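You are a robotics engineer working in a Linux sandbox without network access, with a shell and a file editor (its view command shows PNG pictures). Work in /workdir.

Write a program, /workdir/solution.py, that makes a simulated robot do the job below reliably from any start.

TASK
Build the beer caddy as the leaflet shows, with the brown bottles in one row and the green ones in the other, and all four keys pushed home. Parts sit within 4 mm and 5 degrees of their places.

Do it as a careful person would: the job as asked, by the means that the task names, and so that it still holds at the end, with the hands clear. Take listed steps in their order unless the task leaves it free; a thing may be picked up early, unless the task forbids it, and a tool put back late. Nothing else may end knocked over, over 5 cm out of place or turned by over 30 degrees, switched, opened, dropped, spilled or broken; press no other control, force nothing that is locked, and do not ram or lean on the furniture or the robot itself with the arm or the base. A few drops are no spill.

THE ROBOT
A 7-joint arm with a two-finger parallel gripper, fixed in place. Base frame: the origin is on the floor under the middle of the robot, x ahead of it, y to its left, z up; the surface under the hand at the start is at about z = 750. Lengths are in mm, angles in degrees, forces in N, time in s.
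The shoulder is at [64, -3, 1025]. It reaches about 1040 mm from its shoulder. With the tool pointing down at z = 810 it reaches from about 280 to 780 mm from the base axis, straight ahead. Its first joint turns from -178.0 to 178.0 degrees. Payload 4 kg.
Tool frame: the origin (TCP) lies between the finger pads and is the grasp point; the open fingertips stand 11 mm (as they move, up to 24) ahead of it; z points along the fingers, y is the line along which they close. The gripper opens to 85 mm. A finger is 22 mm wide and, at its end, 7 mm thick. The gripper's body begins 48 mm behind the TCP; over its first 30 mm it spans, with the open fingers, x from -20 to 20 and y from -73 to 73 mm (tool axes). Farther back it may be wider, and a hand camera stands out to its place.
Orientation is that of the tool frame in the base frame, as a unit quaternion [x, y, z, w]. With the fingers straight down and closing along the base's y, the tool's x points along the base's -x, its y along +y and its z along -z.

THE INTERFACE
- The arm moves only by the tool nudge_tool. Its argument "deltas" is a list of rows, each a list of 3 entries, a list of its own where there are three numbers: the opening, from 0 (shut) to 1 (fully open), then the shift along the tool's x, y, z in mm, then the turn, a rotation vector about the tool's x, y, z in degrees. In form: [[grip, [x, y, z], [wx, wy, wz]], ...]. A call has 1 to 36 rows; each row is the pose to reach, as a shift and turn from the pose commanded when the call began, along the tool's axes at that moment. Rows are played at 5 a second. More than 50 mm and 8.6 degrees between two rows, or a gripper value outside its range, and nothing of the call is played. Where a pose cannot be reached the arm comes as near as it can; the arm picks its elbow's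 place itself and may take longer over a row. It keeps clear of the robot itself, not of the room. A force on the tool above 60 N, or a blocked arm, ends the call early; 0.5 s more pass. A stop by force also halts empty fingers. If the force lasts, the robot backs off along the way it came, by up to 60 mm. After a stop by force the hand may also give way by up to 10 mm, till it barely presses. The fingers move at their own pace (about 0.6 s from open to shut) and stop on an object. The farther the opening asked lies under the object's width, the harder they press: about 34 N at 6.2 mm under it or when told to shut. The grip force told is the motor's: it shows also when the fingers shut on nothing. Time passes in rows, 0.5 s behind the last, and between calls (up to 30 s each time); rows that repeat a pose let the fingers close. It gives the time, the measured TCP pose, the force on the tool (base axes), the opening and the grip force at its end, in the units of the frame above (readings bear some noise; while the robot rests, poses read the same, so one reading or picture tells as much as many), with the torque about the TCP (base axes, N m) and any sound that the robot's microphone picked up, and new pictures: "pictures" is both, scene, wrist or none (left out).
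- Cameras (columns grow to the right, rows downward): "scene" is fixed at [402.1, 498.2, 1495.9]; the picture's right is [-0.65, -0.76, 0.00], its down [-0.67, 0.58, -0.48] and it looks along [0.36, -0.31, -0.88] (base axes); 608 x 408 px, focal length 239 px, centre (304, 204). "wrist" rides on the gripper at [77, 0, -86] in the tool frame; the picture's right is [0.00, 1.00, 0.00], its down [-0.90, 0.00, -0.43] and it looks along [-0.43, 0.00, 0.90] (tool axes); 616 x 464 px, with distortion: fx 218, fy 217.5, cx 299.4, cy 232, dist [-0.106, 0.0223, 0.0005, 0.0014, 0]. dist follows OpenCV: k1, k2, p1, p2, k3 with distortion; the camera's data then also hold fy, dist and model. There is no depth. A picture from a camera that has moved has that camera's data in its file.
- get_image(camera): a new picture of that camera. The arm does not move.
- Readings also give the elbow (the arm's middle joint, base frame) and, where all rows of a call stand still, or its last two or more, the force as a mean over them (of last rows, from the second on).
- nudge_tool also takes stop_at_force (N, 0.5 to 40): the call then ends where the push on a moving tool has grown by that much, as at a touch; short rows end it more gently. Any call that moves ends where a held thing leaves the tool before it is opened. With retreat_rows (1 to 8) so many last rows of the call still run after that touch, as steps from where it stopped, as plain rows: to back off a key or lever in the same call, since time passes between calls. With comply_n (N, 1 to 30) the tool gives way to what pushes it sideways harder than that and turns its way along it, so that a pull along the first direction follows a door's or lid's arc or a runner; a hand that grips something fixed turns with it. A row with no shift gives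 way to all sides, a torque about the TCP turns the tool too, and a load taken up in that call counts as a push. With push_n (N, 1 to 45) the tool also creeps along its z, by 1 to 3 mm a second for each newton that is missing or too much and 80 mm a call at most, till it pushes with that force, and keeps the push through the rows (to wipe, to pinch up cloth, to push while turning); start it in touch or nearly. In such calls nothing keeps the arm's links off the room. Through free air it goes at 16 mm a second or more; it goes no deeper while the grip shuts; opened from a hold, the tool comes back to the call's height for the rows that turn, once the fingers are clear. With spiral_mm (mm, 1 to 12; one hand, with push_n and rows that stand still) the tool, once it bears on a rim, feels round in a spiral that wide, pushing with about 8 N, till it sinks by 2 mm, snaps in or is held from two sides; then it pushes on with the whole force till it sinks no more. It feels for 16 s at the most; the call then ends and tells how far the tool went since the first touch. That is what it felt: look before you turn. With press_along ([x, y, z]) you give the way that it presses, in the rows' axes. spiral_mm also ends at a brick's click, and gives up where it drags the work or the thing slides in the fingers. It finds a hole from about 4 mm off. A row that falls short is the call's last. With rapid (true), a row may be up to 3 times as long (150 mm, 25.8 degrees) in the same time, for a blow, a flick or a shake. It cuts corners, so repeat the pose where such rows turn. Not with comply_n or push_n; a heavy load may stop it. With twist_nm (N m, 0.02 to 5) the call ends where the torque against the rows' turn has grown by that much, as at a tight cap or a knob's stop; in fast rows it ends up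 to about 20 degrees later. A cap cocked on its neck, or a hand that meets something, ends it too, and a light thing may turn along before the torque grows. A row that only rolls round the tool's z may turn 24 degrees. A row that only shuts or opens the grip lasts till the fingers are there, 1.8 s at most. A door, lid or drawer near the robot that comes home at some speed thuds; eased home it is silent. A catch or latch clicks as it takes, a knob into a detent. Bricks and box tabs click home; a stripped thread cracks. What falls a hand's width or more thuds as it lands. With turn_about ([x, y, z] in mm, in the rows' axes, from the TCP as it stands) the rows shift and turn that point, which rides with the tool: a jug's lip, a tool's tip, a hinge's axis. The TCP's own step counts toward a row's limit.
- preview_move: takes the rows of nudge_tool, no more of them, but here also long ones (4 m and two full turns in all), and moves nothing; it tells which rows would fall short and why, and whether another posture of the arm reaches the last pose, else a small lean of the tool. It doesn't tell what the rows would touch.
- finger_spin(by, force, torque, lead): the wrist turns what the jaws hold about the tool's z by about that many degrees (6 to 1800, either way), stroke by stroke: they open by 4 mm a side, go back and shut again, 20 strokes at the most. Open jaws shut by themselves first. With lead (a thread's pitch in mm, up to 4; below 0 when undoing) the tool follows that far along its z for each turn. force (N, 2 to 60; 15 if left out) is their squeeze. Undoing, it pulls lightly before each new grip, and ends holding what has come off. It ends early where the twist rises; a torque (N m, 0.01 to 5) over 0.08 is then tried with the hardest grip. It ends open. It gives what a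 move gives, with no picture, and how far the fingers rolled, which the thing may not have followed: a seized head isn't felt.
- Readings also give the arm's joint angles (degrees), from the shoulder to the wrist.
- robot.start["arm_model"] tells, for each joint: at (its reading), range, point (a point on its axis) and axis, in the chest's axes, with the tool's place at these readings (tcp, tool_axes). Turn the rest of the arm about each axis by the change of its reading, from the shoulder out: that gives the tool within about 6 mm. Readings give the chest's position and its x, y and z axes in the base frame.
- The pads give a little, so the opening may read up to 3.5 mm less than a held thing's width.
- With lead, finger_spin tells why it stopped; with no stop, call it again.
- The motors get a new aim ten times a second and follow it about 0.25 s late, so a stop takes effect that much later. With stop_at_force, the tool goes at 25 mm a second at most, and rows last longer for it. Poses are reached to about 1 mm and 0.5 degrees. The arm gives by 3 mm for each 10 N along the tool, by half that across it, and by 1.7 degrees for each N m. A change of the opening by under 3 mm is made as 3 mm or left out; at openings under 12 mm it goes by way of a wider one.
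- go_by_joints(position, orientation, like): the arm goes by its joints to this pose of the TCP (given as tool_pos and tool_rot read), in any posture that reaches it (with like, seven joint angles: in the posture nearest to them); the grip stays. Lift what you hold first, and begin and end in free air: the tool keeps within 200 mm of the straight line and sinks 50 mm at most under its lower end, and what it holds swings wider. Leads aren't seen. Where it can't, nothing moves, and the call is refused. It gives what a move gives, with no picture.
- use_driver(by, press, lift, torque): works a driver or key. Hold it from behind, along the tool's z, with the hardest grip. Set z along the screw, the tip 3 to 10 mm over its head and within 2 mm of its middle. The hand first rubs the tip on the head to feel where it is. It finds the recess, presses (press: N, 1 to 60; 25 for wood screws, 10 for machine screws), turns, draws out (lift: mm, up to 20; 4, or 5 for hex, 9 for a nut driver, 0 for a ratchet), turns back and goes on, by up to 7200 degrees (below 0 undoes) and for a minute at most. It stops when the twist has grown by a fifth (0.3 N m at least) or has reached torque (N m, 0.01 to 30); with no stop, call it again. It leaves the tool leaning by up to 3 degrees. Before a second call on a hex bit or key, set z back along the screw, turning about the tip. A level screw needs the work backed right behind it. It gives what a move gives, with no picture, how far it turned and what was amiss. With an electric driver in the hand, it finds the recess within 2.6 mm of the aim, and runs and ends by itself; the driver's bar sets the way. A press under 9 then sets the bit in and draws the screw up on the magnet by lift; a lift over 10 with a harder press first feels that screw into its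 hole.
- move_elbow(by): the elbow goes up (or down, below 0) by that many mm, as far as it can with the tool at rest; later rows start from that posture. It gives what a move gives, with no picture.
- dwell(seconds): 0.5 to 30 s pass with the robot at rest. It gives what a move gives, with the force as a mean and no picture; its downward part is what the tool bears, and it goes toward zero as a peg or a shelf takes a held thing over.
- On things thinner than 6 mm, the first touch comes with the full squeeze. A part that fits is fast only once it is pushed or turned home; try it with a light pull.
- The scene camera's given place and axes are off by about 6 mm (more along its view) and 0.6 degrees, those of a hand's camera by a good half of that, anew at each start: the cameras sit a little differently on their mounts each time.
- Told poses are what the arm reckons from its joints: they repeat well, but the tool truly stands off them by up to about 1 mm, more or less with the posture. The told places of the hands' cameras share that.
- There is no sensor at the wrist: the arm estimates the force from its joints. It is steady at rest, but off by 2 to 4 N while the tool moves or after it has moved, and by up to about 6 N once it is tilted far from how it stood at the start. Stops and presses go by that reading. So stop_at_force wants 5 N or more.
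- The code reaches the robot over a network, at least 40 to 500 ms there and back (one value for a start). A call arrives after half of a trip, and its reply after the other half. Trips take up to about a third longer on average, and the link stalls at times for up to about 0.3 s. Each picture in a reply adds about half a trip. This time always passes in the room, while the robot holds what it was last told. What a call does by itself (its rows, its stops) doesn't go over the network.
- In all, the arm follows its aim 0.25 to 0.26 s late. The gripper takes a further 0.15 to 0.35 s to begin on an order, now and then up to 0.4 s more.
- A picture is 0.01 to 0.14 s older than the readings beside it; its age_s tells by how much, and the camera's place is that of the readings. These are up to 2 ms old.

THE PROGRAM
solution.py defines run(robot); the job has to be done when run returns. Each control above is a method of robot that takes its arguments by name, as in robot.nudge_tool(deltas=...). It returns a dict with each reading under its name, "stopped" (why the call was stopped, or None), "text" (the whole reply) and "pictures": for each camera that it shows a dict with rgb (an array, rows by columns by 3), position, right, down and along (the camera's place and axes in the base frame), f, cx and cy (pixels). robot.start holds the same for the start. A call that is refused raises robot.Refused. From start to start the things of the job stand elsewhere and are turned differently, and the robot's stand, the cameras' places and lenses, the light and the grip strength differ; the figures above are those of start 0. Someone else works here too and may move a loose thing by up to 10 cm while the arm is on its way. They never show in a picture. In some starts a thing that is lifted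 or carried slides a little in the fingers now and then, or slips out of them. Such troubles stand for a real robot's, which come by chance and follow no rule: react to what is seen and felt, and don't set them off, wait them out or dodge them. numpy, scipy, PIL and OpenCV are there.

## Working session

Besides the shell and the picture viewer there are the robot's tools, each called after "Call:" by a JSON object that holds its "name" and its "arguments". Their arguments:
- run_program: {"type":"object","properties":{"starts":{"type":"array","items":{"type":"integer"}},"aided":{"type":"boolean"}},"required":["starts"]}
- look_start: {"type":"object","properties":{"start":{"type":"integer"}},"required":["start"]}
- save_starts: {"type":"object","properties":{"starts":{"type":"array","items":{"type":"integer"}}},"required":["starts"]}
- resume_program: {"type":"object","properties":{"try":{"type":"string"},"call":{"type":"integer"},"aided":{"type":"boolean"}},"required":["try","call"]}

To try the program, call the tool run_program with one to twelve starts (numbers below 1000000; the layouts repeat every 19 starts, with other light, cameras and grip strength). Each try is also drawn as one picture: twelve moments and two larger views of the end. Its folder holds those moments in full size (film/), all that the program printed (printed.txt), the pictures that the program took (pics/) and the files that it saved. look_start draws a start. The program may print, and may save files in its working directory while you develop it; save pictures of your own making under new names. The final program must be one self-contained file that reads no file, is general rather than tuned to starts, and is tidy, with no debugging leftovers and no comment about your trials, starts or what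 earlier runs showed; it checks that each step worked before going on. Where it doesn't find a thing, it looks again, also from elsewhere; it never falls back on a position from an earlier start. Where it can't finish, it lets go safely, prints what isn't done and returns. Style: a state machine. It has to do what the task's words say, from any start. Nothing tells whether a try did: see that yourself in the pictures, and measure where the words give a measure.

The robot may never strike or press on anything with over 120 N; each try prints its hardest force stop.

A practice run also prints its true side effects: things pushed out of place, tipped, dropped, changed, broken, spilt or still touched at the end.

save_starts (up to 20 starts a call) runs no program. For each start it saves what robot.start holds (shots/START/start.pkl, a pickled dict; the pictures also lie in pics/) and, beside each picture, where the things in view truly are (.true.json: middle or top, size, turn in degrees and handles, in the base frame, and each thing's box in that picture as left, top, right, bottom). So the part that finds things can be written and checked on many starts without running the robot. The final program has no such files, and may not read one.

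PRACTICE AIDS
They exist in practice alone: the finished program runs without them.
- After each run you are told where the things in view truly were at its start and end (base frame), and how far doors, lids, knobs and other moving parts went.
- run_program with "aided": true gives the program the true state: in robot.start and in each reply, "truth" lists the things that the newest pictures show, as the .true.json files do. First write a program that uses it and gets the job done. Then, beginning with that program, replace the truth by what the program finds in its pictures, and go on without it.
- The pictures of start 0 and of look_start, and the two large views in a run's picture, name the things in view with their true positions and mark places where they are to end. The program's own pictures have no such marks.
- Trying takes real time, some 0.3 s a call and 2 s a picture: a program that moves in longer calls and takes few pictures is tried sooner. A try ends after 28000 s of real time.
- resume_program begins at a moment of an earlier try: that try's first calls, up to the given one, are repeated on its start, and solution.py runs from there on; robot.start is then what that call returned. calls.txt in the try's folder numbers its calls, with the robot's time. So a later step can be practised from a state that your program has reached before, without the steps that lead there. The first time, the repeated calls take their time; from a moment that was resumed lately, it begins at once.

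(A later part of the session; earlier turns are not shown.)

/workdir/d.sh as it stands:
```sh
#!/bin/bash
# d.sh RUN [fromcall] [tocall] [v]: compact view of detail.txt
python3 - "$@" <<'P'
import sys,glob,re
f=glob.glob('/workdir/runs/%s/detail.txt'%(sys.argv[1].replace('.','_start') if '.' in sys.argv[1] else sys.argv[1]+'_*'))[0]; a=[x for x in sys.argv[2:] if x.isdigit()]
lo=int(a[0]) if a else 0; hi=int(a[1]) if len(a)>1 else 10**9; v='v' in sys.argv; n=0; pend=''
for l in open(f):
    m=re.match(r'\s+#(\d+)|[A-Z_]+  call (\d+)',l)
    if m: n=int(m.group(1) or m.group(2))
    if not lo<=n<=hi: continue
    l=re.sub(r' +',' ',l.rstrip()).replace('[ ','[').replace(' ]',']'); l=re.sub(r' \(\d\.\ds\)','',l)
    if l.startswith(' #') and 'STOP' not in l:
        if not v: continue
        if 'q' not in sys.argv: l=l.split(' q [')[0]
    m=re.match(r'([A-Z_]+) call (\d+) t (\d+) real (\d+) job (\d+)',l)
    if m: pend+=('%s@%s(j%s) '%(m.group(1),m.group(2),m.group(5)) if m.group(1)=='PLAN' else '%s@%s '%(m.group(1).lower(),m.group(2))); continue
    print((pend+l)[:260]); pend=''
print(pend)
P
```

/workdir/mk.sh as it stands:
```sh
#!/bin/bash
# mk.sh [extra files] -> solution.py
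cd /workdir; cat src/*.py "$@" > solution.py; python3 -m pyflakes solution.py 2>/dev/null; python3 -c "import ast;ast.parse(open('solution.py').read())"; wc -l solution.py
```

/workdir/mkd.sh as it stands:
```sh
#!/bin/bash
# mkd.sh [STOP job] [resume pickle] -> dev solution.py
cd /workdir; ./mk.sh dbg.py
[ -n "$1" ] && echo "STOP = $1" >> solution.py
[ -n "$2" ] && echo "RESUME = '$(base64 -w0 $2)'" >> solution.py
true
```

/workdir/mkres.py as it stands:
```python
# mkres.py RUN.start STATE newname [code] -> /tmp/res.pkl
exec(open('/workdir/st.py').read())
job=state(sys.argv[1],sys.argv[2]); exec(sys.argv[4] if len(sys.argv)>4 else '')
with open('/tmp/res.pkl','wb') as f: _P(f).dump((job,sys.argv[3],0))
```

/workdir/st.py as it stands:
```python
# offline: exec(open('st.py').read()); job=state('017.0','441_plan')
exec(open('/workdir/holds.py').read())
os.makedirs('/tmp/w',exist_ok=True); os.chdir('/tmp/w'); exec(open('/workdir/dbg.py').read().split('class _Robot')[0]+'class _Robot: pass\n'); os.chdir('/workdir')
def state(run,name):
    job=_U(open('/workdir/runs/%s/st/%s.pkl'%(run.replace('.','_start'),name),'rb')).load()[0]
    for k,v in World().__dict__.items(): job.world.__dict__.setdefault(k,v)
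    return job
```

Call:
{"name": "resume_program", "arguments": {"try": "037_start107", "call": 87, "aided": true}}

```text
start 107: the program ran to its end; ended at 221 s after 0 calls; force stops 0; side effects: none; picture: runs/039_start107/film.png
truly, at the start (base frame, mm): caddy floor middle [575.0, -36.0, 763.0], turned 1.0 degrees; caddy end middle [515.0, -487.0, 892.0], turned -90.0 degrees; caddy side middle [515.0, -399.0, 798.0], turned 0.0 degrees; short divider middle [435.0, -267.0, 788.0], turned -90.0 degrees; caddy end middle [515.0, -443.0, 892.0], turned -90.0 degrees; caddy side middle [515.0, -355.0, 798.0], turned 0.0 degrees; short divider middle [595.0, -267.0, 788.0], turned -90.0 degrees; long divider middle [515.0, -311.0, 790.0], turned 0.0 degrees; caddy handle middle [512.0, 226.0, 778.0], turned -5.0 degrees; wedge key middle [505.0, 173.0, 780.0], turned -122.0 degrees; wedge key middle [417.0, 114.0, 757.0], turned 44.0 degrees; wedge key middle [604.0, 179.0, 780.0], turned -62.0 degrees; wedge key middle [747.0, 141.0, 772.0], turned 140.0 degrees; amber ale bottle middle [397.0, 299.0, 853.0], turned 28.0 degrees; amber ale bottle middle [517.0, 295.0, 853.0], turned -95.0 degrees; amber ale bottle middle [634.0, 281.0, 853.0], turned -35.0 degrees
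truly, at the end (base frame, mm): caddy floor middle [494.0, -53.0, 763.0], turned 80.0 degrees; caddy end middle [515.0, -624.0, 776.0], turned 90.0 degrees; caddy side middle [515.0, -399.0, 798.0], turned 0.0 degrees; short divider middle [435.0, -267.0, 788.0], turned -90.0 degrees; caddy end middle [511.0, 48.0, 884.0], turned -99.0 degrees; caddy side middle [515.0, -355.0, 798.0], turned 0.0 degrees; short divider middle [595.0, -267.0, 788.0], turned -90.0 degrees; long divider middle [515.0, -311.0, 790.0], turned 0.0 degrees; caddy handle middle [512.0, 226.0, 778.0], turned -5.0 degrees; wedge key middle [417.0, 114.0, 757.0], turned 44.0 degrees; wedge key middle [604.0, 179.0, 780.0], turned -62.0 degrees; wedge key middle [747.0, 141.0, 772.0], turned 140.0 degrees; amber ale bottle middle [634.0, 281.0, 853.0], turned -35.0 degrees; panel board middle [515.0, -377.0, 765.0], turned -90.0 degrees
^^^^^^^^^^^^
  File "solution.py", line 1603, in play
    self.read(self.robot.nudge_tool(
              ^^^^^^^^^^^^^^^^^^^^^
AttributeError: 'NoneType' object has no attribute 'nudge_tool'

Trouble: 'NoneType' object has no attribute 'nudge_tool'
a)
                ~^^^^^^^^^^
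  File "solution.py", line 2770, in recover
    arm.move(*way_out[nearest:], step=6, stop_at_force=30, free=True)
    ~~~~~~~~^^^^^^^^^^^^^^^^^^^^^^^^^^^^^^^^^^^^^^^^^^^^^^^^^^^^^^^^^
  File "solution.py", line 1616, in move
    return self.play(chain([self.aim, *goals], step)[1:] + [goals[-1]], **options)
           ~~~~~~~~~^^^^^^^^^^^^^^^^^^^^^^^^^^^^^^^^^^^^^^^^^^^^^^^^^^^^^^^^^^^^^^
  File "solution.py", line 1603, in play
    self.read(self.robot.nudge_tool(
              ^^^^^^^^^^^^^^^^^^^^^
AttributeError: 'NoneType' object has no attribute 'nudge_tool'

Trouble: 'NoneType' object has no attribute 'nudge_tool'
a)
                ~^^^^^^^^^^
  File "solution.py", line 2770, in recover
    arm.move(*way_out[nearest:], step=6, stop_at_force=30, free=True)
    ~~~~~~~~^^^^^^^^^^^^^^^^^^^^^^^^^^^^^^^^^^^^^^^^^^^^^^^^^^^^^^^^^
  File "solution.py", line 1616, in move
    return self.play(chain([self.aim, *goals], step)[1:] + [goals[-1]], **options)
           ~~~~~~~~~^^^^^^^^^^^^^^^^^^^^^^^^^^^^^^^^^^^^^^^^^^^^^^^^^^^^^^^^^^^^^^
  File "solution.py", line 1603, in play
    self.read(self.robot.nudge_tool(
              ^^^^^^^^^^^^^^^^^^^^^
AttributeError: 'NoneType' object has no attribute 'nudge_tool'

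Trouble: 'NoneType' object has no attribute 'nudge_tool'
a)
                ~^^^^^^^^^^
  File "solution.py", line 2770, in recover
    arm.move(*way_out[nearest:], step=6, stop_at_force=30, free=True)
    ~~~~~~~~^^^^^^^^^^^^^^^^^^^^^^^^^^^^^^^^^^^^^^^^^^^^^^^^^^^^^^^^^
  File "solution.py", line 1616, in move
    return self.play(chain([self.aim, *goals], step)[1:] + [goals[-1]], **options)
           ~~~~~~~~~^^^^^^^^^^^^^^^^^^^^^^^^^^^^^^^^^^^^^^^^^^^^^^^^^^^^^^^^^^^^^^
  File "solution.py", line 1603, in play
    self.read(self.robot.nudge_tool(
              ^^^^^^^^^^^^^^^^^^^^^
AttributeError: 'NoneType' object has no attribute 'nudge_tool'

Trouble: 'NoneType' object has no attribute 'nudge_tool'
Not done: end, floor key, floor key, side, side, long divider, short divider, short divider, brown bottle, brown bottle, brown bottle, green bottle, green bottle, green bottle, handle into one end, handle into the other end, handle key, handle key
END job 1 calls 0 t 0 real 0
```

```bash
cd /workdir && sed -i "s/^with open('\/tmp\/res.pkl'/job.arm.robot=_Robot()\nwith open('\/tmp\/res.pkl'/" mkres.py && python3 mkres.py 038.107 86_carry recover && ./mkd.sh 2 /tmp/res.pkl
```

```text
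2947 solution.py
```

Call:
{"name": "resume_program", "arguments": {"try": "037_start107", "call": 87, "aided": true}}

```text
start 107: the program ran to its end; ended at 2201 s after 465 calls; force stops 0; side effects: none; picture: runs/040_start107/film.png
truly, at the start (base frame, mm): caddy floor middle [575.0, -36.0, 763.0], turned 1.0 degrees; caddy end middle [515.0, -487.0, 892.0], turned -90.0 degrees; caddy side middle [515.0, -399.0, 798.0], turned 0.0 degrees; short divider middle [435.0, -267.0, 788.0], turned -90.0 degrees; caddy end middle [515.0, -443.0, 892.0], turned -90.0 degrees; caddy side middle [515.0, -355.0, 798.0], turned 0.0 degrees; short divider middle [595.0, -267.0, 788.0], turned -90.0 degrees; long divider middle [515.0, -311.0, 790.0], turned 0.0 degrees; caddy handle middle [512.0, 226.0, 778.0], turned -5.0 degrees; wedge key middle [505.0, 173.0, 780.0], turned -122.0 degrees; wedge key middle [417.0, 114.0, 757.0], turned 44.0 degrees; wedge key middle [604.0, 179.0, 780.0], turned -62.0 degrees; wedge key middle [747.0, 141.0, 772.0], turned 140.0 degrees; amber ale bottle middle [397.0, 299.0, 853.0], turned 28.0 degrees; amber ale bottle middle [517.0, 295.0, 853.0], turned -95.0 degrees; amber ale bottle middle [634.0, 281.0, 853.0], turned -35.0 degrees
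truly, at the end (base frame, mm): caddy floor middle [494.0, -53.0, 763.0], turned 80.0 degrees; caddy end middle [515.0, -624.0, 768.0], turned 90.0 degrees; caddy side middle [515.0, -399.0, 798.0], turned 0.0 degrees; short divider middle [435.0, -267.0, 788.0], turned -90.0 degrees; caddy end middle [511.0, 48.0, 884.0], turned -99.0 degrees; caddy side middle [515.0, -355.0, 798.0], turned 0.0 degrees; short divider middle [595.0, -267.0, 788.0], turned -90.0 degrees; long divider middle [515.0, -311.0, 790.0], turned 0.0 degrees; caddy handle middle [512.0, 226.0, 778.0], turned -5.0 degrees; wedge key middle [505.0, 173.0, 780.0], turned -122.0 degrees; wedge key middle [417.0, 114.0, 757.0], turned 44.0 degrees; wedge key middle [604.0, 179.0, 780.0], turned -62.0 degrees; wedge key middle [747.0, 141.0, 772.0], turned 140.0 degrees; amber ale bottle middle [397.0, 299.0, 853.0], turned 28.0 degrees; amber ale bottle middle [517.0, 295.0, 853.0], turned -95.0 degrees; amber ale bottle middle [634.0, 281.0, 853.0], turned -35.0 degrees
Trouble: the end is not where it was
Not done: end, floor key, floor key, side, side, long divider, short divider, short divider, brown bottle, brown bottle, brown bottle, green bottle, green bottle, green bottle, handle into one end, handle into the other end, handle key, handle key
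END job 1 calls 465 t 2201 real 1939
```

```bash
cd /workdir && ./d.sh 040.107 | cut -c1-210 | head -50
```

```text
recover@0 rise@2 survey@2  UNEXPECTED caddy end [515.0, -624.0, 768.0] yaw 90.0 tilt 99 off 203
 [0] panel pic 18 end at [438. -577. 786.5] z [2. -100. 9.] sh 0.40 n 580 score 0.01 T-est [624. -72.6 103.8] yaw 6.5 tilt 0/84.6 (60.3s)
 check_panels ['end'] (67.7s)
 [1] key pic 18 score 1.02 at [416.7 113.3 757.] z [-100. 0. 0.] T-est [-0. 0.2 -0.7] yaw -38.5 tilt 90/90.0
 [2] key pic 18 score 0.90 at [747.4 140.6 772.] z [0. 0. 100.] T-est [0.6 -0. 0.] yaw 3.2 tilt 0/0.0
 [3] key pic 18 score 0.80 at [505.1 172.1 780.] z [0. 0. 100.] T-est [53.4 -83.6 0.] yaw -33.4 tilt 0/0.0
 [4] key pic 18 score 0.84 at [604.1 178.6 780.] z [0. 0. 100.] T-est [0.4 -0.1 0.] yaw -1.9 tilt 0/0.0
 [5] stock pic 18 ['handl 512,225 t0', 'short 434,-267 t0', 'short 594,-268 t0', 'long 514,-312 t0', 'side 514,-356 t0', 'side 514,-400 t0', 'end 438,-576 t84', 'brown 517,293 t0', 'brown 633,279 t0', 'brown 39
examine@18  [6] panel pic 28 end at [451.9 -541.8 803.8] z [0. -97. 25.] sh 0.33 n 1019 score -0.40 T-est [-61.7 14. -89.5] yaw 15.9 tilt 99/75.6 (127.7s)
TROUBLE the end is not where it was
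recover@28 rise@29 survey@29  [7] panel pic 45 end at [466.8 -595. 774.7] z [1. -100. -2.] sh 0.47 n 566 score 0.21 T-est [643.3 -99.6 -60.7] yaw -10.3 tilt 0/91.0 (75.6s)
 check_panels ['end'] (81.9s)
 [8] key pic 45 score 1.00 at [416.8 113.3 757.] z [-100. 0. 0.] T-est [-0. 0.1 -0.7] yaw -38.7 tilt 90/90.0
 [9] key pic 45 score 0.88 at [747.5 140.4 772.] z [0. 0. 100.] T-est [0.8 -0.1 0.] yaw 4.3 tilt 0/0.0
 [10] key pic 45 score 0.87 at [505.4 172. 780.] z [0. 0. 100.] T-est [56.6 -81. 0.] yaw -31.1 tilt 0/0.0
 [11] key pic 45 score 0.82 at [604.1 178.5 780.] z [0. 0. 100.] T-est [0.5 -0.2 0.] yaw -1.9 tilt 0/0.0
 [12] stock pic 45 ['handl 512,225 t0', 'short 435,-267 t0', 'short 595,-268 t0', 'long 515,-311 t0', 'side 514,-355 t0', 'side 514,-399 t0', 'end 466,-595 t90', 'brown 517,293 t0', 'brown 633,279 t0', 'brown 3
examine@45  [13] panel pic 55 end at [513.5 -624. 776.4] z [-0. 99. -15.] sh 0.91 n 2571 score 2.55 T-est [1.5 -8.3 1.3] yaw -0.3 tilt 99/98.8 (37.5s)
PLAN@55(j1)  plan None
 plan None
make_room@55  push end [513.5 -624. 776.4] [-28.4 28.1 0.]
examine@61  [14] panel pic 70 end at [513.6 -623.8 776.2] z [-1. 99. -15.] sh 0.92 n 1524 score 1.99 T-est [1.5 -8.1 1.5] yaw -0.5 tilt 99/98.7 (20.2s)
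PLAN@70(j1)  plan None
 plan None
make_room@70  push end [513.6 -623.8 776.2] [-28.5 28. 0.]
examine@79  [15] panel pic 89 end at [513.6 -623.6 776.2] z [-1. 99. -15.] sh 0.91 n 1502 score 1.93 T-est [1.5 -8.1 1.7] yaw -0.4 tilt 99/98.7 (21.1s)
PLAN@89(j1)  plan None
 plan None
make_room@89  push end [513.6 -623.6 776.2] [-28.5 28.1 0.]
examine@98  [16] panel pic 107 end at [513.7 -623.8 776.2] z [-1. 99. -15.] sh 0.92 n 1514 score 1.97 T-est [1.4 -8. 1.4] yaw -0.5 tilt 99/98.6 (17.7s)
PLAN@107(j1)  plan None
 plan None
make_room@107  push end [513.7 -623.8 776.2] [-28.5 28. 0.]
examine@116  [17] panel pic 125 end at [513.6 -623.7 776.3] z [-1. 99. -15.] sh 0.89 n 1474 score 1.87 T-est [1.5 -8.2 1.6] yaw -0.5 tilt 99/98.7 (20.4s)
PLAN@125(j1)  plan None
 plan None
make_room@125  push end [513.6 -623.7 776.3] [-28.5 28. 0.]
examine@134  [18] panel pic 142 end at [513.6 -623.7 776.2] z [-1. 99. -15.] sh 0.91 n 1510 score 1.95 T-est [1.4 -8.1 1.5] yaw -0.5 tilt 99/98.7 (17.8s)
PLAN@142(j1)  plan None
 plan None
make_room@142  push end [513.6 -623.7 776.2] [-28.5 28. 0.]
examine@151  [19] panel pic 159 end at [513.6 -623.6 776.1] z [-1. 99. -15.] sh 0.93 n 1528 score 2.00 T-est [1.4 -7.9 1.6] yaw -0.4 tilt 99/98.6 (17.7s)
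PLAN@159(j1)  plan None
 plan None
make_room@159  push end [513.6 -623.6 776.1] [-28.5 28.1 0.]
examine@168  [20] panel pic 178 end at [513.7 -623.7 776.2] z [-1. 99. -15.] sh 0.92 n 1512 score 1.96 T-est [1.4 -8.1 1.6] yaw -0.5 tilt 99/98.7 (14.6s)
PLAN@178(j1)  plan None
 plan None
make_room@178  push end [513.7 -623.7 776.2] [-28.5 28.1 0.]
examine@187  [21] panel pic 195 end at [513.6 -623.7 776.3] z [-1. 99. -15.] sh 0.91 n 1501 score 1.93 T-est [1.5 -8.1 1.5] yaw -0.5 tilt 99/98.7 (20.3s)
```

```bash
cd /workdir && ls && ./d.sh 040.107 55 62 v | head -80
```

```text
cal.pkl
collect.py
colours.pkl
d.sh
dbg.py
dev.py
dr.py
drop.py
e1.py
e10.py
e2.py
e3.py
e4.py
e5.py
e6.py
e7.py
e8.py
e9.py
ed.py
fl.py
geo.py
gt0.pkl
gt1.pkl
hl.py
holds.py
hs.pkl
hs.py
keycols.pkl
lib0.py
mk.sh
mkd.sh
mkhs.py
mkres.py
mont.py
mount0.npy
o0.txt
o1.txt
o2.txt
pics
rs.sh
runs
shots
show.py
sl1.py
sl2.py
slides.pkl
so.py
solution.py
sq.py
sq2.py
src
src_025
src_026
src_027
src_028
src_031
src_033
src_036
src_037
st.py
start0
sv
t.sh
t1.py
t10.py
t11.py
t12.py
t13.py
t14.py
t15.py
t16.py
t17.py
t18.py
t19.py
t2.py
t20.py
t21.py
t22.py
t23.py
t24.py
t25.py
t26.py
t27.py
t28.py
t29.py
t3.py
t30.py
t31.py
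t32.py
t33.py
t34.py
t35.py
t36.py
t37.py
t38.py
t39.py
t4.py
t40.py
t41.pkl
t41.py
t42.py
t43.py
t44.py
t45.py
t46.py
t47.py
t48.py
t49.py
t5.py
t50.py
t51.py
t51_0.pkl
t51_1.pkl
t52.py
t53.py
t54.py
t55.py
t56.py
t57.py
t58.py
t59.py
t6.py
t60.py
t61.py
t62.py
t63.py
t64.py
t65.py
t66.py
t67.py
t68.py
t69.py
t7.py
t70.py
t71.py
t72.py
t73.py
t74.py
t75.py
t76.py
t77.py
t78.py
t78_0.pkl
t78_1.pkl
t79.py
t8.py
t80.py
t81.py
t82.py
t83.py
t9.py
unused.py
up.py
v
worlds.pkl
wrap.py
xp.py
PLAN@55(j1)  plan None
 plan None
make_room@55  push end [513.5 -624. 776.4] [-28.4 28.1 0.]
 #56 rows 10 sf 20 p [566.5 -646.5 841.2] F [0.8 0.1 1.4] w 28.1
 #57 rows 1 sf None p [566.4 -646.5 841.] F [0.8 0.3 1.3] w 0.0
 #58 rows 8 sf 10 p [574.3 -674.6 799.5] F [1.6 0.1 2.9] w 0.0
 #59 rows 14 sf 10 p [539.5 -640.5 800.3] F [1.5 -1.1 2.4] w 0.0
 #60 rows 8 sf 15 p [534.4 -615.5 840.8] F [1.9 -0.1 0.5] w 0.0
 #61 rows 1 sf None p [534.4 -615.5 840.6] F [2. -0.1 0.7] w 16.0
examine@61  #62 rows 9 sf None p [519.9 -535.6 949.4] F [2.3 -1.1 1.3] w 16.0
```

```bash
cd /workdir && wc -l src/*.py && grep -n "def plan_push" -A110 src/g_plan.py | head -220
```

```text
   230 src/a_geom.py
   100 src/b_parts.py
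   273 src/c_view.py
   226 src/d_kinds.py
   665 src/e_find.py
   154 src/f_arm.py
   576 src/g_plan.py
   583 src/h_job.py
  2807 total
433:def plan_push(world, thing):
434-    """For a part that the fingers have no room to take: a stroke of the shut fingers that pushes it into the open.
435-    Returns the stroke and the part's shift, or None."""
436-    def awkwardness(offset):
437-        return shared_grasp([Holds(thing.kind, lift_way(thing.kind, shift(*offset) @ thing.pose), space)])[0]
438-
439-    def inland(offset):
440-        return -world.table.distance((thing.middle + offset)[None])[0]
441-
442-    space, own = Space(world.bodies([thing])), Space([(thing.shape, thing.pose)])
443-    if awkwardness((0, 0, 0)) < 4:
444-        return None
445-    points, goals, best = carry(raised(thing.pose, 1), thing.shape.surface), [], (np.inf, None)
446-    gap, margin = space.clearance(points, 3, False) - 1.5, min(inland(0) - 5, 25 + thing.shape.radius / 2)
447-    for way in carry(turn(z=yaw_of(thing.pose)), circle(1, 0, 24 if thing.kind is key_kind else 8)):
448-        for length in range(5, 161, 5):
449-            if space.clearance(points + length * way, 3, False) < gap or inland(length * way) < margin:
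450-                break
451-            if length % 40 == 0:
452-                goals.append((length / 60 + awkwardness(length * way), way, length))
453-    for cost, way, length in sorted(goals, key=lambda goal: goal[0]):
454-        for aslant, stroke in push_strokes(thing, way, length) if cost < best[0] else ():
455-            room = reach_room(stroke)
456-            if room > 2 and cost + aslant + strain(stroke, room, FAR, 5) < best[0]:
457-                clearance = space.hand_clearance(chain(stroke[1:], 8) + chain(stroke[:2], 8), 0, 9, 1)
458-                if clearance >= 1 and own.hand_clearance(chain(stroke[:2], 8), 0, 9, 1) >= 1:
459-                    offer = cost + aslant + strain(stroke, room, clearance, 5), (stroke, length * way)
460-                    best = min(best, offer, key=lambda offer: offer[0])
461-    return best[1]
462-
463-
464-def viewpoint(world, arm, thing, earlier, distances, pitches=(0, 25)):
465-    """A tool pose that shows a thing well, from another side than the earlier views."""
466-    space, others = Space(world.bodies()), world.bodies([thing])
467-    points = carry(thing.pose, thing.shape.surface[::len(thing.shape.surface) // 25])
468-    offers = []
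469-    for heading, distance, pitch in itertools.product(range(0, 360, 30), distances, pitches):
470-        in_focus = carry(arm.camera.place, distance * np.array([0, -0.2, 0.98]))
471-        T = hand_pose(thing.middle, heading, pitch) @ shift(*-in_focus)
472-        if reach_room([T]) > 8 and space.hand_clearance([T], FULL_OPENING, FAR, FAR) >= FAR:
473-            eye = carry(T, arm.camera.place[:3, 3])
474-            hidden = np.any([shape.hides(carry(inv(P), eye), carry(inv(P), points)) for shape, P in others], 0).mean()
475-            sight = (eye - thing.middle) / distance
476-            fresh = min([1.0] + [norm(sight - (v.eye - thing.middle) / norm(v.eye - thing.middle)) for v in earlier])
477-            offers.append((6 * hidden + distance / 100 + abs(posture(T)[1] - arm.roll) / 120 - 4 * fresh, T))
478-    return min(offers, key=lambda offer: offer[0])[1] if offers else None
479-
480-
481-def via_poses(ends, count, steady):
482-    """Poses for a roadmap: above and behind its ends, and scattered over the way between them. Steady ones hardly
483-    lean otherwise than the ends do, so that a load hangs still."""
484-    chance = np.random.default_rng(int(100 * np.abs(ends[0]).sum()) + count)
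485-    for T in ends:
486-        yield from (raised(T, dz) for dz in (30, 65, 105, 145, 185, 230, 280))
487-        yield from (T @ shift(z=-back) for back in (30, 70))
488-    for _ in range(count):
489-        T, other = ends[::chance.choice((1, -1))]
490-        point = T[:3, 3] + chance.choice((0, 0, 1)) * chance.uniform() * (other[:3, 3] - T[:3, 3])
491-        wild = chance.uniform()
492-        point[:2] *= 1 + chance.uniform() * (470 / norm(point[:2]) - 1)
493-        point += wild * chance.normal(0, 40, 3) + chance.uniform(20, 330) * UP
494-        heading = wild ** 2 * chance.normal(0, 90)
495-        toward = turn(z=heading) @ other if steady else hand_pose(point, bearing(T[:3, 1]) - 90 + heading)
496-        outward = np.cross(point, UP) / norm(point[:2]) * wild * chance.uniform(0, 14 if steady else 35)
497-        via = turn(*outward) @ blend(T, toward, [np.clip(chance.uniform(-steady, 2), 0, 1)])[0]
498-        via[:3, 3] = point
499-        yield via
500-        if steady:
501-            point = ends[0][:3, 3] + np.clip(chance.uniform(-0.2, 1.4), 0, 1) * (ends[1] - ends[0])[:3, 3]
502-            point[2] = ends[0][2, 3] + chance.uniform(70, 150)
503-            yield shift(*point - via[:3, 3] + chance.normal(0, (80, 60, 0))) @ via
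504-
505-
506-def roadmap_route(start, roll, goal, clearance, risk, margin, count, steady):
507-    """Searches a roadmap of about `count` poses for rows that keep a margin, or what there is of it near the ends.
508-    risk(pose) weighs the length of a way."""
509-    def wanted(T):
510-        return min([margin] + [gap - 1.5 + 0.15 * norm(T[:2, 3] - end[:2, 3]) for end, gap in gaps])
511-
512-    def clear(T):
513-        return clearance(T, wanted(T), wanted(T)) >= wanted(T)
514-
515-    @functools.cache
516-    def stretch(i, j):
517-        for winding in (0, 1, -1):
518-            if reach_room([nodes[i]] + leg(nodes[i], nodes[j], 40, winding), rolls[i]) >= 0:
519-                poses = leg(nodes[i], nodes[j], 0.7 * margin, winding, margin / 5)
520-                if not all(map(clear, poses[2::4] + poses[0::4] + poses[1::2])):
521-                    return None
522-                pace = 16 + 24 * ramp(min(map(wanted, poses)), 5, 20)
523-                return leg(nodes[i], nodes[j], pace, winding, 2 + pace / 7) + [nodes[j]]
524-        return None
525-
526-    gaps = [(T, clearance(T, FAR, -np.inf)) for T in (start, goal)]
527-    nodes = [start, goal] + [T for T in via_poses((start, goal), count, steady) if reach_room([T]) > 4 and clear(T)]
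528-    rolls = [roll] + [posture(T)[1] for T in nodes[1:]]
529-    places = np.array([np.r_[T[:2, 3], 1.5 * angle, T[2, 3], 150 * T[:3, 2]] for T, angle in zip(nodes, rolls)])
530-    risks, across = np.array([risk(T) for T in nodes]), norm(places[:, None, :3] - places[:, :3])
531-    lengths = 40 + norm(places[:, None] - places) + np.maximum(risks[:, None], risks) * np.maximum(across - 60, 0)
532-    for _ in range(4 * count):
533-        before, path = csgraph.dijkstra(lengths, indices=0, return_predecessors=True)[1], [1]
534-        while path[0] > 0:
535-            path.insert(0, int(before[path[0]]))
536-        if path[0] < 0:
537-            break
538-        blocked = next((pair for pair in zip(path, path[1:]) if stretch(*pair) is None), None)
539-        if blocked is None:
540-            return [T for pair in zip(path, path[1:]) for T in stretch(*pair)]
541-        lengths[blocked] = 0
542-    return None
543-
```

```bash
cd /workdir && sed -n 1,432p src/g_plan.py
```

```text
# ---------------------------------------------------------------- planning

STANDOFF = 50.0
LIFT = 45.0
FAR = 30.0
EYE = (77.0, 0.0, -86.0)


class Space:
    """The table and a list of bodies, to keep things clear of."""

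    def __init__(self, bodies):
        self.bodies = [(shape, inv(T)) for shape, T in bodies]
        corners = [carry(T, shape.corners) for shape, T in bodies]
        self.low = np.array([c.min(0) for c in corners]).reshape(-1, 3)
        self.high = np.array([c.max(0) for c in corners]).reshape(-1, 3)

    def clearance(self, points, enough=FAR, table=True):
        """The least distance of the points from anything, up to `enough`."""
        low, high = points.min(0), points.max(0)
        least = min(enough, low[2] - TABLE) if table else enough
        for index in np.flatnonzero(np.all((self.low < high + least) & (self.high > low - least), 1)):
            shape, back = self.bodies[index]
            local = carry(back, points)
            near = np.all((local > shape.low - least) & (local < shape.high + least), 1)
            if near.any():
                least = min(least, shape.distance(local[near]).min())
            if least < 0:
                break
        return least

    def hand_clearance(self, poses, opening, enough=FAR, least=0.0):
        """The hand's and the forearm's clearance along some poses; the search ends once it is under `least`."""
        for T in poses:
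            enough = self.clearance(carry(T, hand_points(opening)), enough)
            if enough >= least and T[2, 3] - HAND_LENGTH * T[2, 2] < TABLE + 380:
                forearm = np.linspace(T[:3, 3] - HAND_LENGTH * T[:3, 2], posture(T)[2], 8)[:6]
                enough = self.clearance(forearm, enough + 75) - 75
            if enough < least:
                break
        return enough


class Step:
    """A part's way to where it is let go: in the caddy's frame if that is a seat, else in the base frame.

    The robot takes a look at way[-3], and the last leg is straight. `entries` are the distances from the way's end
    at which the part has to slip into something. A joined way begins where the part is. `rest` is where it comes
    to rest.
    """

    def __init__(self, kind, title, way, entries=(), seat=None, grasps=None, joined=False):
        self.grasps, self.joined = grasps or kind.grasps, joined
        self.kind, self.title, self.way, self.entries, self.seat, self.rest = kind, title, way, entries, seat, way[-1]
        self.along = (way[-1] - way[-2])[:3, 3] / norm((way[-1] - way[-2])[:3, 3])

    def placed(self, caddy, sway=0.0):
        if self.seat is None:
            return self.way
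        return [caddy @ swayed(self.seat, sway) @ inv(self.seat) @ T for T in self.way]


def rest_step(kind, pose):
    return Step(kind, "set down the " + kind.name, [raised(pose, dz) for dz in (45, 18, 6, 0)])


def return_step(kind, pose):
    """Takes a part to a place that may be a slot."""
    return Step(kind, "put back the " + kind.name, [raised(pose, dz) for dz in (60, 34, 28, 0)], [22, 15])


def leaflet_jobs():
    """The jobs in the leaflet's order. Each is a list of alternative steps, of which one has to be done."""
    def seated(kind, title, way, entries, *more):
        return Step(kind, title, way, entries, way[-1], *more)

    def end(spin):
        way = [turn(z=spin) @ flat(x, 0, z, 90) for x, z in ((158, 62), (150, 12), (147, 0), (102, 0))]
        return [seated(end_kind, "end", way, [40])]

    def key(title, spin, z):
        seat = turn(z=spin) @ shift(115.4, 0, z - 22)
        return [seated(key_kind, title, [seat @ shift(x, 0, z) for x, z in ((22, 55), (3, 30), (0, 25), (0, 0))], [22])]

    def side(sign):
        way = [shift(0, sign * y, z) for y, z in ((90, 150), (67.5, 124), (67.5, 119), (67.5, 35))]
        return [seated(side_kind, "side", way, [80, 40])]

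    def short(x):
        """It leans away from the end and is let go a little early, which keeps the knuckles off the end."""
        leaning = shift(x, 0, 78) @ turn(y=-2.4 * np.sign(x)) @ shift(z=-78)
        way = [flat(0.3 * x, 0, z, 90) for z in (215, 135)] + [leaning @ flat(0, 0, z, 90) for z in (124, 119, 36)]
        return [Step(short_kind, "short divider", way, [79, 20], flat(x, 0, 26, 90))]

    def bottle(kind, x, y):
        way = [shift(0.5 * x, 1.3 * y, z) for z in (240, 135)] + [shift(x, y, z) for z in (124, 119, 26)]
        return [seated(kind, kind.name, way, [89, 60])]

    def handle(title, stations, entry, *more):
        """It goes half way in, till it lies balanced in the first end, and is then taken anew between the ends."""
        return [seated(handle_kind, title, [turn(z=spin) @ shift(x, 0, 238.1) for x in stations], [entry], *more)
                for spin in (0, 180)]

    long_way = [flat(0, 0, 285, 20), flat(0, 0, 50, 20), shift(z=36), shift(z=30), shift(z=21)]
    return ([end(0), end(180), key("floor key", 0, 26), key("floor key", 180, 26), side(1), side(-1),
             [seated(long_kind, "long divider", long_way, [5])], short(32.2), short(-32.2)]
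            + [bottle(kind, x, y) for kind, y in zip(BOTTLES, (33, -33)) for x in (65.6, -65.6, 0)]
            + [handle("handle into one end", (280, 254, 248, 102), 142, BEHIND_MIDDLE),
               handle("handle into the other end", (102, 50, 44, 0), 40, NEAR_TIP, True),
               key("handle key", 0, 254), key("handle key", 180, 254)])


def strain(poses, room, clearance, wanted):
    """What speaks against working at these tool poses."""
    lean = np.degrees(np.arccos(-poses[0][2, 2]))
    return (lean / 40) ** 2 + 3 * ramp(room, 35, 0) ** 2 + 4 * ramp(clearance, wanted, 1) ** 2


def nearest_first(pose, grasp, spins, roll):
    """The symmetries under which the arm reaches a part, those with the most upright and relaxed hand first. With
    each come a bound on its cost, and the cost of rolling the last joint there from `roll`, if that is given."""
    offers = []
    for spin in spins:
        T = pose @ spin @ grasp.hold
        room = reach_room([T]) if T[2, 2] < 0.05 else -1
        if room > 2:
            rolling = 0.0 if roll is None else ((posture(T)[1] - roll) / 110) ** 2
            offers.append((strain([T], room, FAR, 9) + rolling, rolling, spin))
    return sorted(offers, key=lambda offer: offer[0])


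def best_hold(kind, way, grasp, space, spins, tight=None, roll=None):
    """The best (cost, symmetry) for holding a part by a grasp along a way, and for the open hand at the way's end.
    `tight` is the least clearance that will do, if not the grasp's."""
    best, usual = (np.inf, None), 1.5 if kind in (key_kind, short_kind) else 2.5
    tight = tight or grasp.tight or usual
    if grasp in BY_THE_NECK and tilt_of(way[-1]) > 30:
        return best
    for bound, rolling, spin in nearest_first(way[-1], grasp, spins, roll):
        if bound >= best[0]:
            break
        held = [T @ spin @ grasp.hold for T in reversed(way)]
        away = [held[0] @ shift(z=-back) for back in np.linspace(0, STANDOFF, 5)]
        clearance = space.hand_clearance(away[:1], grasp.opening, 9, tight)
        room = reach_room(away[:0:-1] + held) if clearance >= tight else -1
        if room > 2:
            clearance = space.hand_clearance(away[1:], grasp.opening, clearance, tight)
            clearance = space.hand_clearance(held, grasp.width, clearance, tight)
            cost = strain(held, room, clearance, 3 * usual) + rolling
            if clearance >= tight and cost < best[0]:
                best = cost, spin
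    return best


def lift_way(kind, pose):
    """The way along which the hand lifts a loose part, last pose first. The tip of a fallen end goes up in an arc."""
    if kind is not end_kind or tilt_of(pose) < 50:
        return [raised(pose, dz) for dz in (LIFT, 30, 15, 0)]
    outward = np.r_[pose[:2, 2], 0] / norm(pose[:2, 2])
    angles = np.radians(np.linspace(35, tilt_of(pose), 7))
    way = [shift(*230 * (np.sin(angle) * outward + np.cos(angle) * UP - pose[:3, 2])) @ pose for angle in angles]
    return [raised(way[0], dz) for dz in (110, 55)] + way


class Holds:
    """The grasps that work along a way, found as they are asked for. allowed(grasp, symmetry) rules some out."""

    def __init__(self, kind, way, space, allowed=lambda grasp, spin: True, tight=None, carrying=False):
        self.kind, self.way, self.space, self.allowed, self.tight = kind, way, space, allowed, tight
        self.carrying, self.known = carrying, {}

    def best(self, grasp, roll=None):
        spins = [spin for spin in self.kind.symmetries if self.allowed(grasp, spin)]
        grasp = grasp.carried if self.carrying else grasp
        return best_hold(self.kind, self.way, grasp, self.space, spins, self.tight, roll)

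    def __call__(self, grasp):
        if grasp not in self.known:
            self.known[grasp] = self.best(grasp)
        return self.known[grasp]


def shared_grasp(places, bound=np.inf):
    """The cheapest (cost, grasp) that works at all of some places, given as Holds."""
    best, places = (bound, None), sorted(places, key=lambda holds: -len(holds.known))
    for grasp in sorted(places[0].kind.grasps, key=lambda g: g.cost):
        cost = grasp.cost
        if cost >= best[0] or best[1] and best[1].tight and cost > best[1].cost + 0.3:
            break
        for holds in places:
            cost += holds(grasp)[0] if cost < best[0] else 0
        if cost < best[0]:
            best = cost, grasp
    return best


def step_holds(step, caddy, space):
    """A key goes in by a firm grasp, with the camera on the outer side, where it sees the hole. What goes into
    a slot by a rough grasp is held low."""
    def allowed(grasp, spin):
        if grasp.rough:
            return step.seat is None and (not step.entries or (step.way[-1] @ spin @ grasp.hold)[2, 3] < TABLE + 110)
        if step.seat is not None and step.kind is key_kind:
            return carry(spin @ grasp.hold, EYE)[0] > 30
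        return grasp in step.grasps and (spin is step.kind.symmetries[0] or not step.joined)

    return Holds(step.kind, chain(step.placed(caddy), 16), space, allowed, carrying=True)


def on_bare_table(world, points):
    return world.table.distance(points).max() < -9


WORK_ZONE = Shape([box((-178, 178), (-92, 92), (0, 270)), box((-295, 295), (-72, 72), (80, 270))])

TURNING_ROOM = Shape([np.vstack([circle(150, 0), circle(150, 30)])])


def within(zone, pose, things, margin=0.0):
    """The things that reach into a shape, or come that near to it."""
    space = Space([(zone, pose)])
    return [t for t in things if space.clearance(carry(t.pose, t.shape.surface), margin + 1, False) < margin]


def choose_site(world, jobs):
    """A place for the caddy at which the awkward steps can be done, with few things in the way."""
    movable = world.small()
    bodies = world.bodies([world.floor] + movable)
    space, offers = Space(bodies), []
    plan = box(np.linspace(-165, 165, 34), np.linspace(-92, 92, 19), [12])
    middle = (carry(world.rack, (0, 66, 0))[1] + carry(world.tray, (0, -80, 0))[1]) / 2
    for x, y, yaw in box(range(370, 621, 25), middle + np.arange(-60, 61, 15), range(0, 180, 10)):
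        site = flat(x, y, TABLE, yaw)
        across = abs(wrap(yaw - bearing((x, y)) - 90, 180))
        clearance = space.clearance(carry(site, plan), 30, False) if across < 65 else 0
        if clearance > 5 and on_bare_table(world, carry(site, plan)):
            offers.append((2 * ramp(clearance, 30, 5) ** 2 + (across / 40) ** 2 + ((x - 490) / 120) ** 2
                           + 2 * len(within(WORK_ZONE, site, movable)), site))
    best, tried = (np.inf, None), 0
    for cost, site in sorted(offers, key=lambda offer: offer[0]):
        for index in (2, 3, 0, 1, 15, 17, 18):
            if cost < best[0]:
                earlier = [job[0] for job in jobs[:index] if job is not jobs[15]]
                built = [(FLOOR, site)] + [(step.kind.shape, site @ step.seat) for step in earlier]
                there = Space((bodies if index < 15 else world.fixtures()) + built)
                cost += min(shared_grasp([step_holds(step, site, there)])[0] for step in jobs[index])
        best = min(best, (cost, site), key=lambda offer: offer[0])
        tried += best[1] is not None
        if tried > 20:
            break
    return best[1]


def floor_slides(world):
    """Steps that take the floor to the site just over the table, as it may tip in the fingers. Returns those with
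    the fewest small things in their way, and the things in the way of the first."""
    floor, small, offers = world.floor, world.small(), []
    space = Space(world.bodies([floor] + small))
    for site in (world.site @ spin for spin in floor_kind.symmetries):
        for x, y, share in [(0, 0, 0.5)] + [*box((0, -35, 35), (0, -20, 20), (0, 1))]:
            middle = shift(x, y) @ blend(floor.pose, site, [share])[0]
            turns = [shift(*(middle - T)[:3, 3]) @ T for T in (floor.pose, site)] * bool(share != 0.5)
            way = [raised(T, 5) for T in chain([floor.pose, *turns, site], 15)]
            swept = carry_all(np.array(way), FLOOR.surface[::3])
            gaps = [space.clearance(points, 9, False) for points in swept]
            if min(gaps) >= min(gaps[0], gaps[-1], 6) - 1 and on_bare_table(world, np.array(way)[:, :3, 3]):
                touched = [t for t in small if Space([(t.shape, t.pose)]).clearance(swept.reshape(-1, 3), 9, False) < 8]
                step = Step(floor_kind, "slide the floor", [floor.pose] + way + [raised(site, 4.9), site], joined=True)
                offers.append((len(touched), len(way) - min(gaps), step, touched))
    offers.sort(key=lambda offer: offer[:2])
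    return [step for count, _, step, _ in offers[:4] if count == offers[0][0]], offers[0][3] if offers else []


class Transfer:
    """One move of a part. At both ends the tool's pose is the part's pose, times a symmetry, times the grasp.

    `home` is where the part came from, `origin` its seat there if it had one, and `exit` the moves that free it.
    """

    def __init__(self, thing, step, grasp, source, target):
        self.thing, self.step, self.grasp = thing, step, grasp
        self.put = target(grasp)[1]
        roll = posture(target.way[-1] @ self.put @ grasp.carried.hold)[1]
        self.take = inv(thing.pose) @ source.way[-1] @ source.best(grasp, roll)[1]
        self.home, self.origin = None, thing.seat
        self.exit = [np.eye(4)] if step.joined else [T @ inv(source.way[-1]) for T in source.way[-2::-1]]
        self.attempts = self.retakes = 0


def free_spots(world, thing):
    """Roomy places to put a part down, near it and away from the table's edge. Keys and bottles may also go on the
    tray; as they may stay there for long, they keep out of the work zone."""
    small = thing in world.small()
    zones = [(WORK_ZONE, world.site)] + [(TURNING_ROOM, world.site)] * world.astray()
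    count, radius, zones = (14, 25 + thing.shape.radius / 2, zones) if small else (7, 35, [])
    bodies = world.bodies([thing]) + zones
    space, on_tray = Space(bodies), Space([(TRAY_FITTINGS if shape is TRAY else shape, T) for shape, T in bodies])
    offers, ring = [], np.vstack([circle(r, z) for r in (0, radius) for z in (5, thing.shape.high[2] / 2)])
    for spot in box(range(280, 781, 25), range(-650, 651, 25), [TABLE]):
        if 330 < norm(spot[:2]) < 770 and on_bare_table(world, spot + ring) and not world.doubted(spot, 80):
            lifted = small and TRAY.distance(carry(inv(world.tray), spot + circle(radius, 1))).max() < 0
            spot = spot + lifted * BOARD * UP
            clearance = (on_tray if lifted else space).clearance(spot + ring, 100, False)
            if clearance > 0:
                cost = abs(norm(spot[:2]) - 540) / 150 + norm(spot - thing.middle) / 400 - clearance / 40
                offers.append((cost + 1.5 * ramp(world.table.distance(spot[None])[0], -120, -40), spot))
    spots = []
    for _, spot in sorted(offers, key=lambda offer: offer[0]):
        if len(spots) < count and all(norm(spot - other) > 65 for other in spots):
            spots.append(spot)
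    return spots


def grounded(kind, rest):
    """The pose of a part that is turned as `rest` says, on the ground over the origin."""
    return shift(*-carry(rest, kind.shape.centre)[:2], -carry(rest, kind.shape.corners)[:, 2].min()) @ rest


def rest_steps(thing, spot):
    """Steps that stand or lay a part down at a spot. The handle may also be let go aslant, so that it topples."""
    kind, steps = thing.kind, []
    rests = [(turn(x=90), 360) if kind in SLATS else (np.eye(4), 1 if kind in BOTTLES else 180)]
    if kind is key_kind or kind in BOTTLES and tilt_of(thing.pose) > 45:
        rests += [(turn(y=90), 360)] + [(turn(x=90), 360)] * (kind is key_kind and bool(abs(thing.pose[2, 1]) > 0.5))
    for rest, period in rests + [(turn(x=45), 360)] * (kind is handle_kind):
        for yaw in range(0, period, 45):
            place = flat(*spot, bearing(spot) + yaw)
            steps.append(rest_step(kind, place @ grounded(kind, rest)))
            if kind is handle_kind:
                steps[-1].rest = place
    return steps


def aside_steps(world, thing):
    """Steps that take a key or bottle out of the way."""
    return [step for spot in free_spots(world, thing) for step in rest_steps(thing, spot)
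            if thing.kind is key_kind or tilt_of(step.way[-1]) < 45]


def slot_steps(world, kind):
    """Steps that stand a side or divider, upright or on end, in a slot of the rack that is wider than its own."""
    return [return_step(kind, world.rack @ slot @ grounded(kind, turn(y=spin))) for owner, slot in RACK_SLOTS
            for spin in (0, 90, -90) if kind in SLATS and owner.shape.high[1] > kind.shape.high[1]]


def squared(thing):
    """The nearest pose in which a leaning part would rest on a face."""
    axis = np.abs(thing.pose[2, :3]).argmax()
    up = thing.pose[:3, axis] * np.sign(thing.pose[2, axis])
    about, angle = np.cross(up, UP), np.degrees(np.arccos(min(up[2], 1)))
    pivot = shift(*thing.middle)
    return pivot @ turn(*about / max(norm(about), 1e-9) * angle) @ inv(pivot) @ thing.pose


def plan_transfer(world, things, steps, shunned=(), roughly=False):
    """The best move of one of the things along one of the steps; else a move to a stopover on the way there. A thing
    that has strayed goes first, as it may lean on the others.

    `shunned` lists (thing, grasp) that are not to be tried again. As a last resort, a part is taken roughly: with
    fingers that may graze things, and a key or the handle as if it rested on a face.
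    """
    def first_move(source, goals, stopovers, depth, bound):
        best = bound, None
        for tried, group in enumerate(stopovers if depth else [goals]):
            for step, target, onward in group:
                cost, grasp = shared_grasp([source, target], best[0] - 0.4 * tried)
                cost += 0.4 * tried
                if grasp and depth:
                    cost += first_move(onward, goals, [group], depth - 1, best[0] - cost)[0]
                if cost < best[0] - 1e-6:
                    best = cost, (step, grasp, source, target)
            if best[1] and tried > 3:
                break
        return best

    def options(thing):
        space = Space(world.bodies([thing]))
        pose = squared(thing) if roughly and thing.kind in (key_kind, handle_kind) else thing.pose

        def fits(step):
            if step.seat is not None:
                return True
            points = carry(step.way[-2], thing.shape.surface)
            return space.clearance(points, 9, False) > 3 and (step.entries or on_bare_table(world, points))

        def targets(ways):
            return [(step, step_holds(step, world.floor.pose, space),
                     Holds(thing.kind, lift_way(thing.kind, step.rest), space)) for step in ways if fits(step)]

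        def allowed(grasp, spin):
            suits = grasp.rough >= roughly and (grasp.carried is grasp or tilt_of(pose) > 50)
            return suits and (thing, grasp) not in shunned and (spin is thing.kind.symmetries[0] or not steps[0].joined)

        @functools.cache
        def stopovers():
            slots = targets(slot_steps(world, thing.kind))
            return [slots] + [slots + targets(rest_steps(thing, spot)) for spot in free_spots(world, thing)]

        source = Holds(thing.kind, lift_way(thing.kind, pose), space, allowed, -1.0 if roughly else None)
        return source, targets(steps), stopovers

    for strayed in (True, False):
        known, best = {thing: options(thing) for thing in things if thing.strayed == strayed}, (np.inf, None)
        for depth in range(1 if steps[0].joined else 3 + strayed):
            for thing, (source, goals, stopovers) in known.items():
                cost, move = first_move(source, goals, stopovers() if depth else [], depth, best[0])
                if move:
                    best = cost, Transfer(thing, *move)
            if best[1]:
                return best[1]
    return None if roughly else plan_transfer(world, things, steps, shunned, True)


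PUSHING_HANDS = [hand_pose((0, 0, 0), heading, lean) @ turn(z=roll) @ shift(z=-fingertip(0))
                 for lean in (0, 20, 35, 50) for heading in range(0, 360, 30 if lean else 360)
                 for roll in range(0, 360, 45)]


def push_strokes(thing, way, length):
    """Strokes that push a part along a direction: the tool's poses behind the stroke, at its start and at its end.
    With each comes a cost for fingers that meet the part aslant."""
    spokes = carry(thing.pose, thing.shape.surface) - thing.middle
    behind = np.max(-spokes[np.abs(np.cross(spokes, way)[:, 2]) < 20] @ way) + 16
    for hand, under in itertools.product(PUSHING_HANDS, (4, -2)):
        hand = turn(z=bearing(way)) @ hand
        start = shift(*thing.middle - behind * way - (under + carry(hand, fingers(0).corners)[:, 2].min()) * UP) @ hand
        aslant = 1 - np.abs(way @ hand[:3, :2]).max() / norm(way @ hand[:3, :2])
        yield 4 * aslant, [start @ shift(z=-STANDOFF), start, shift(*(length + 8) * way) @ start]
```

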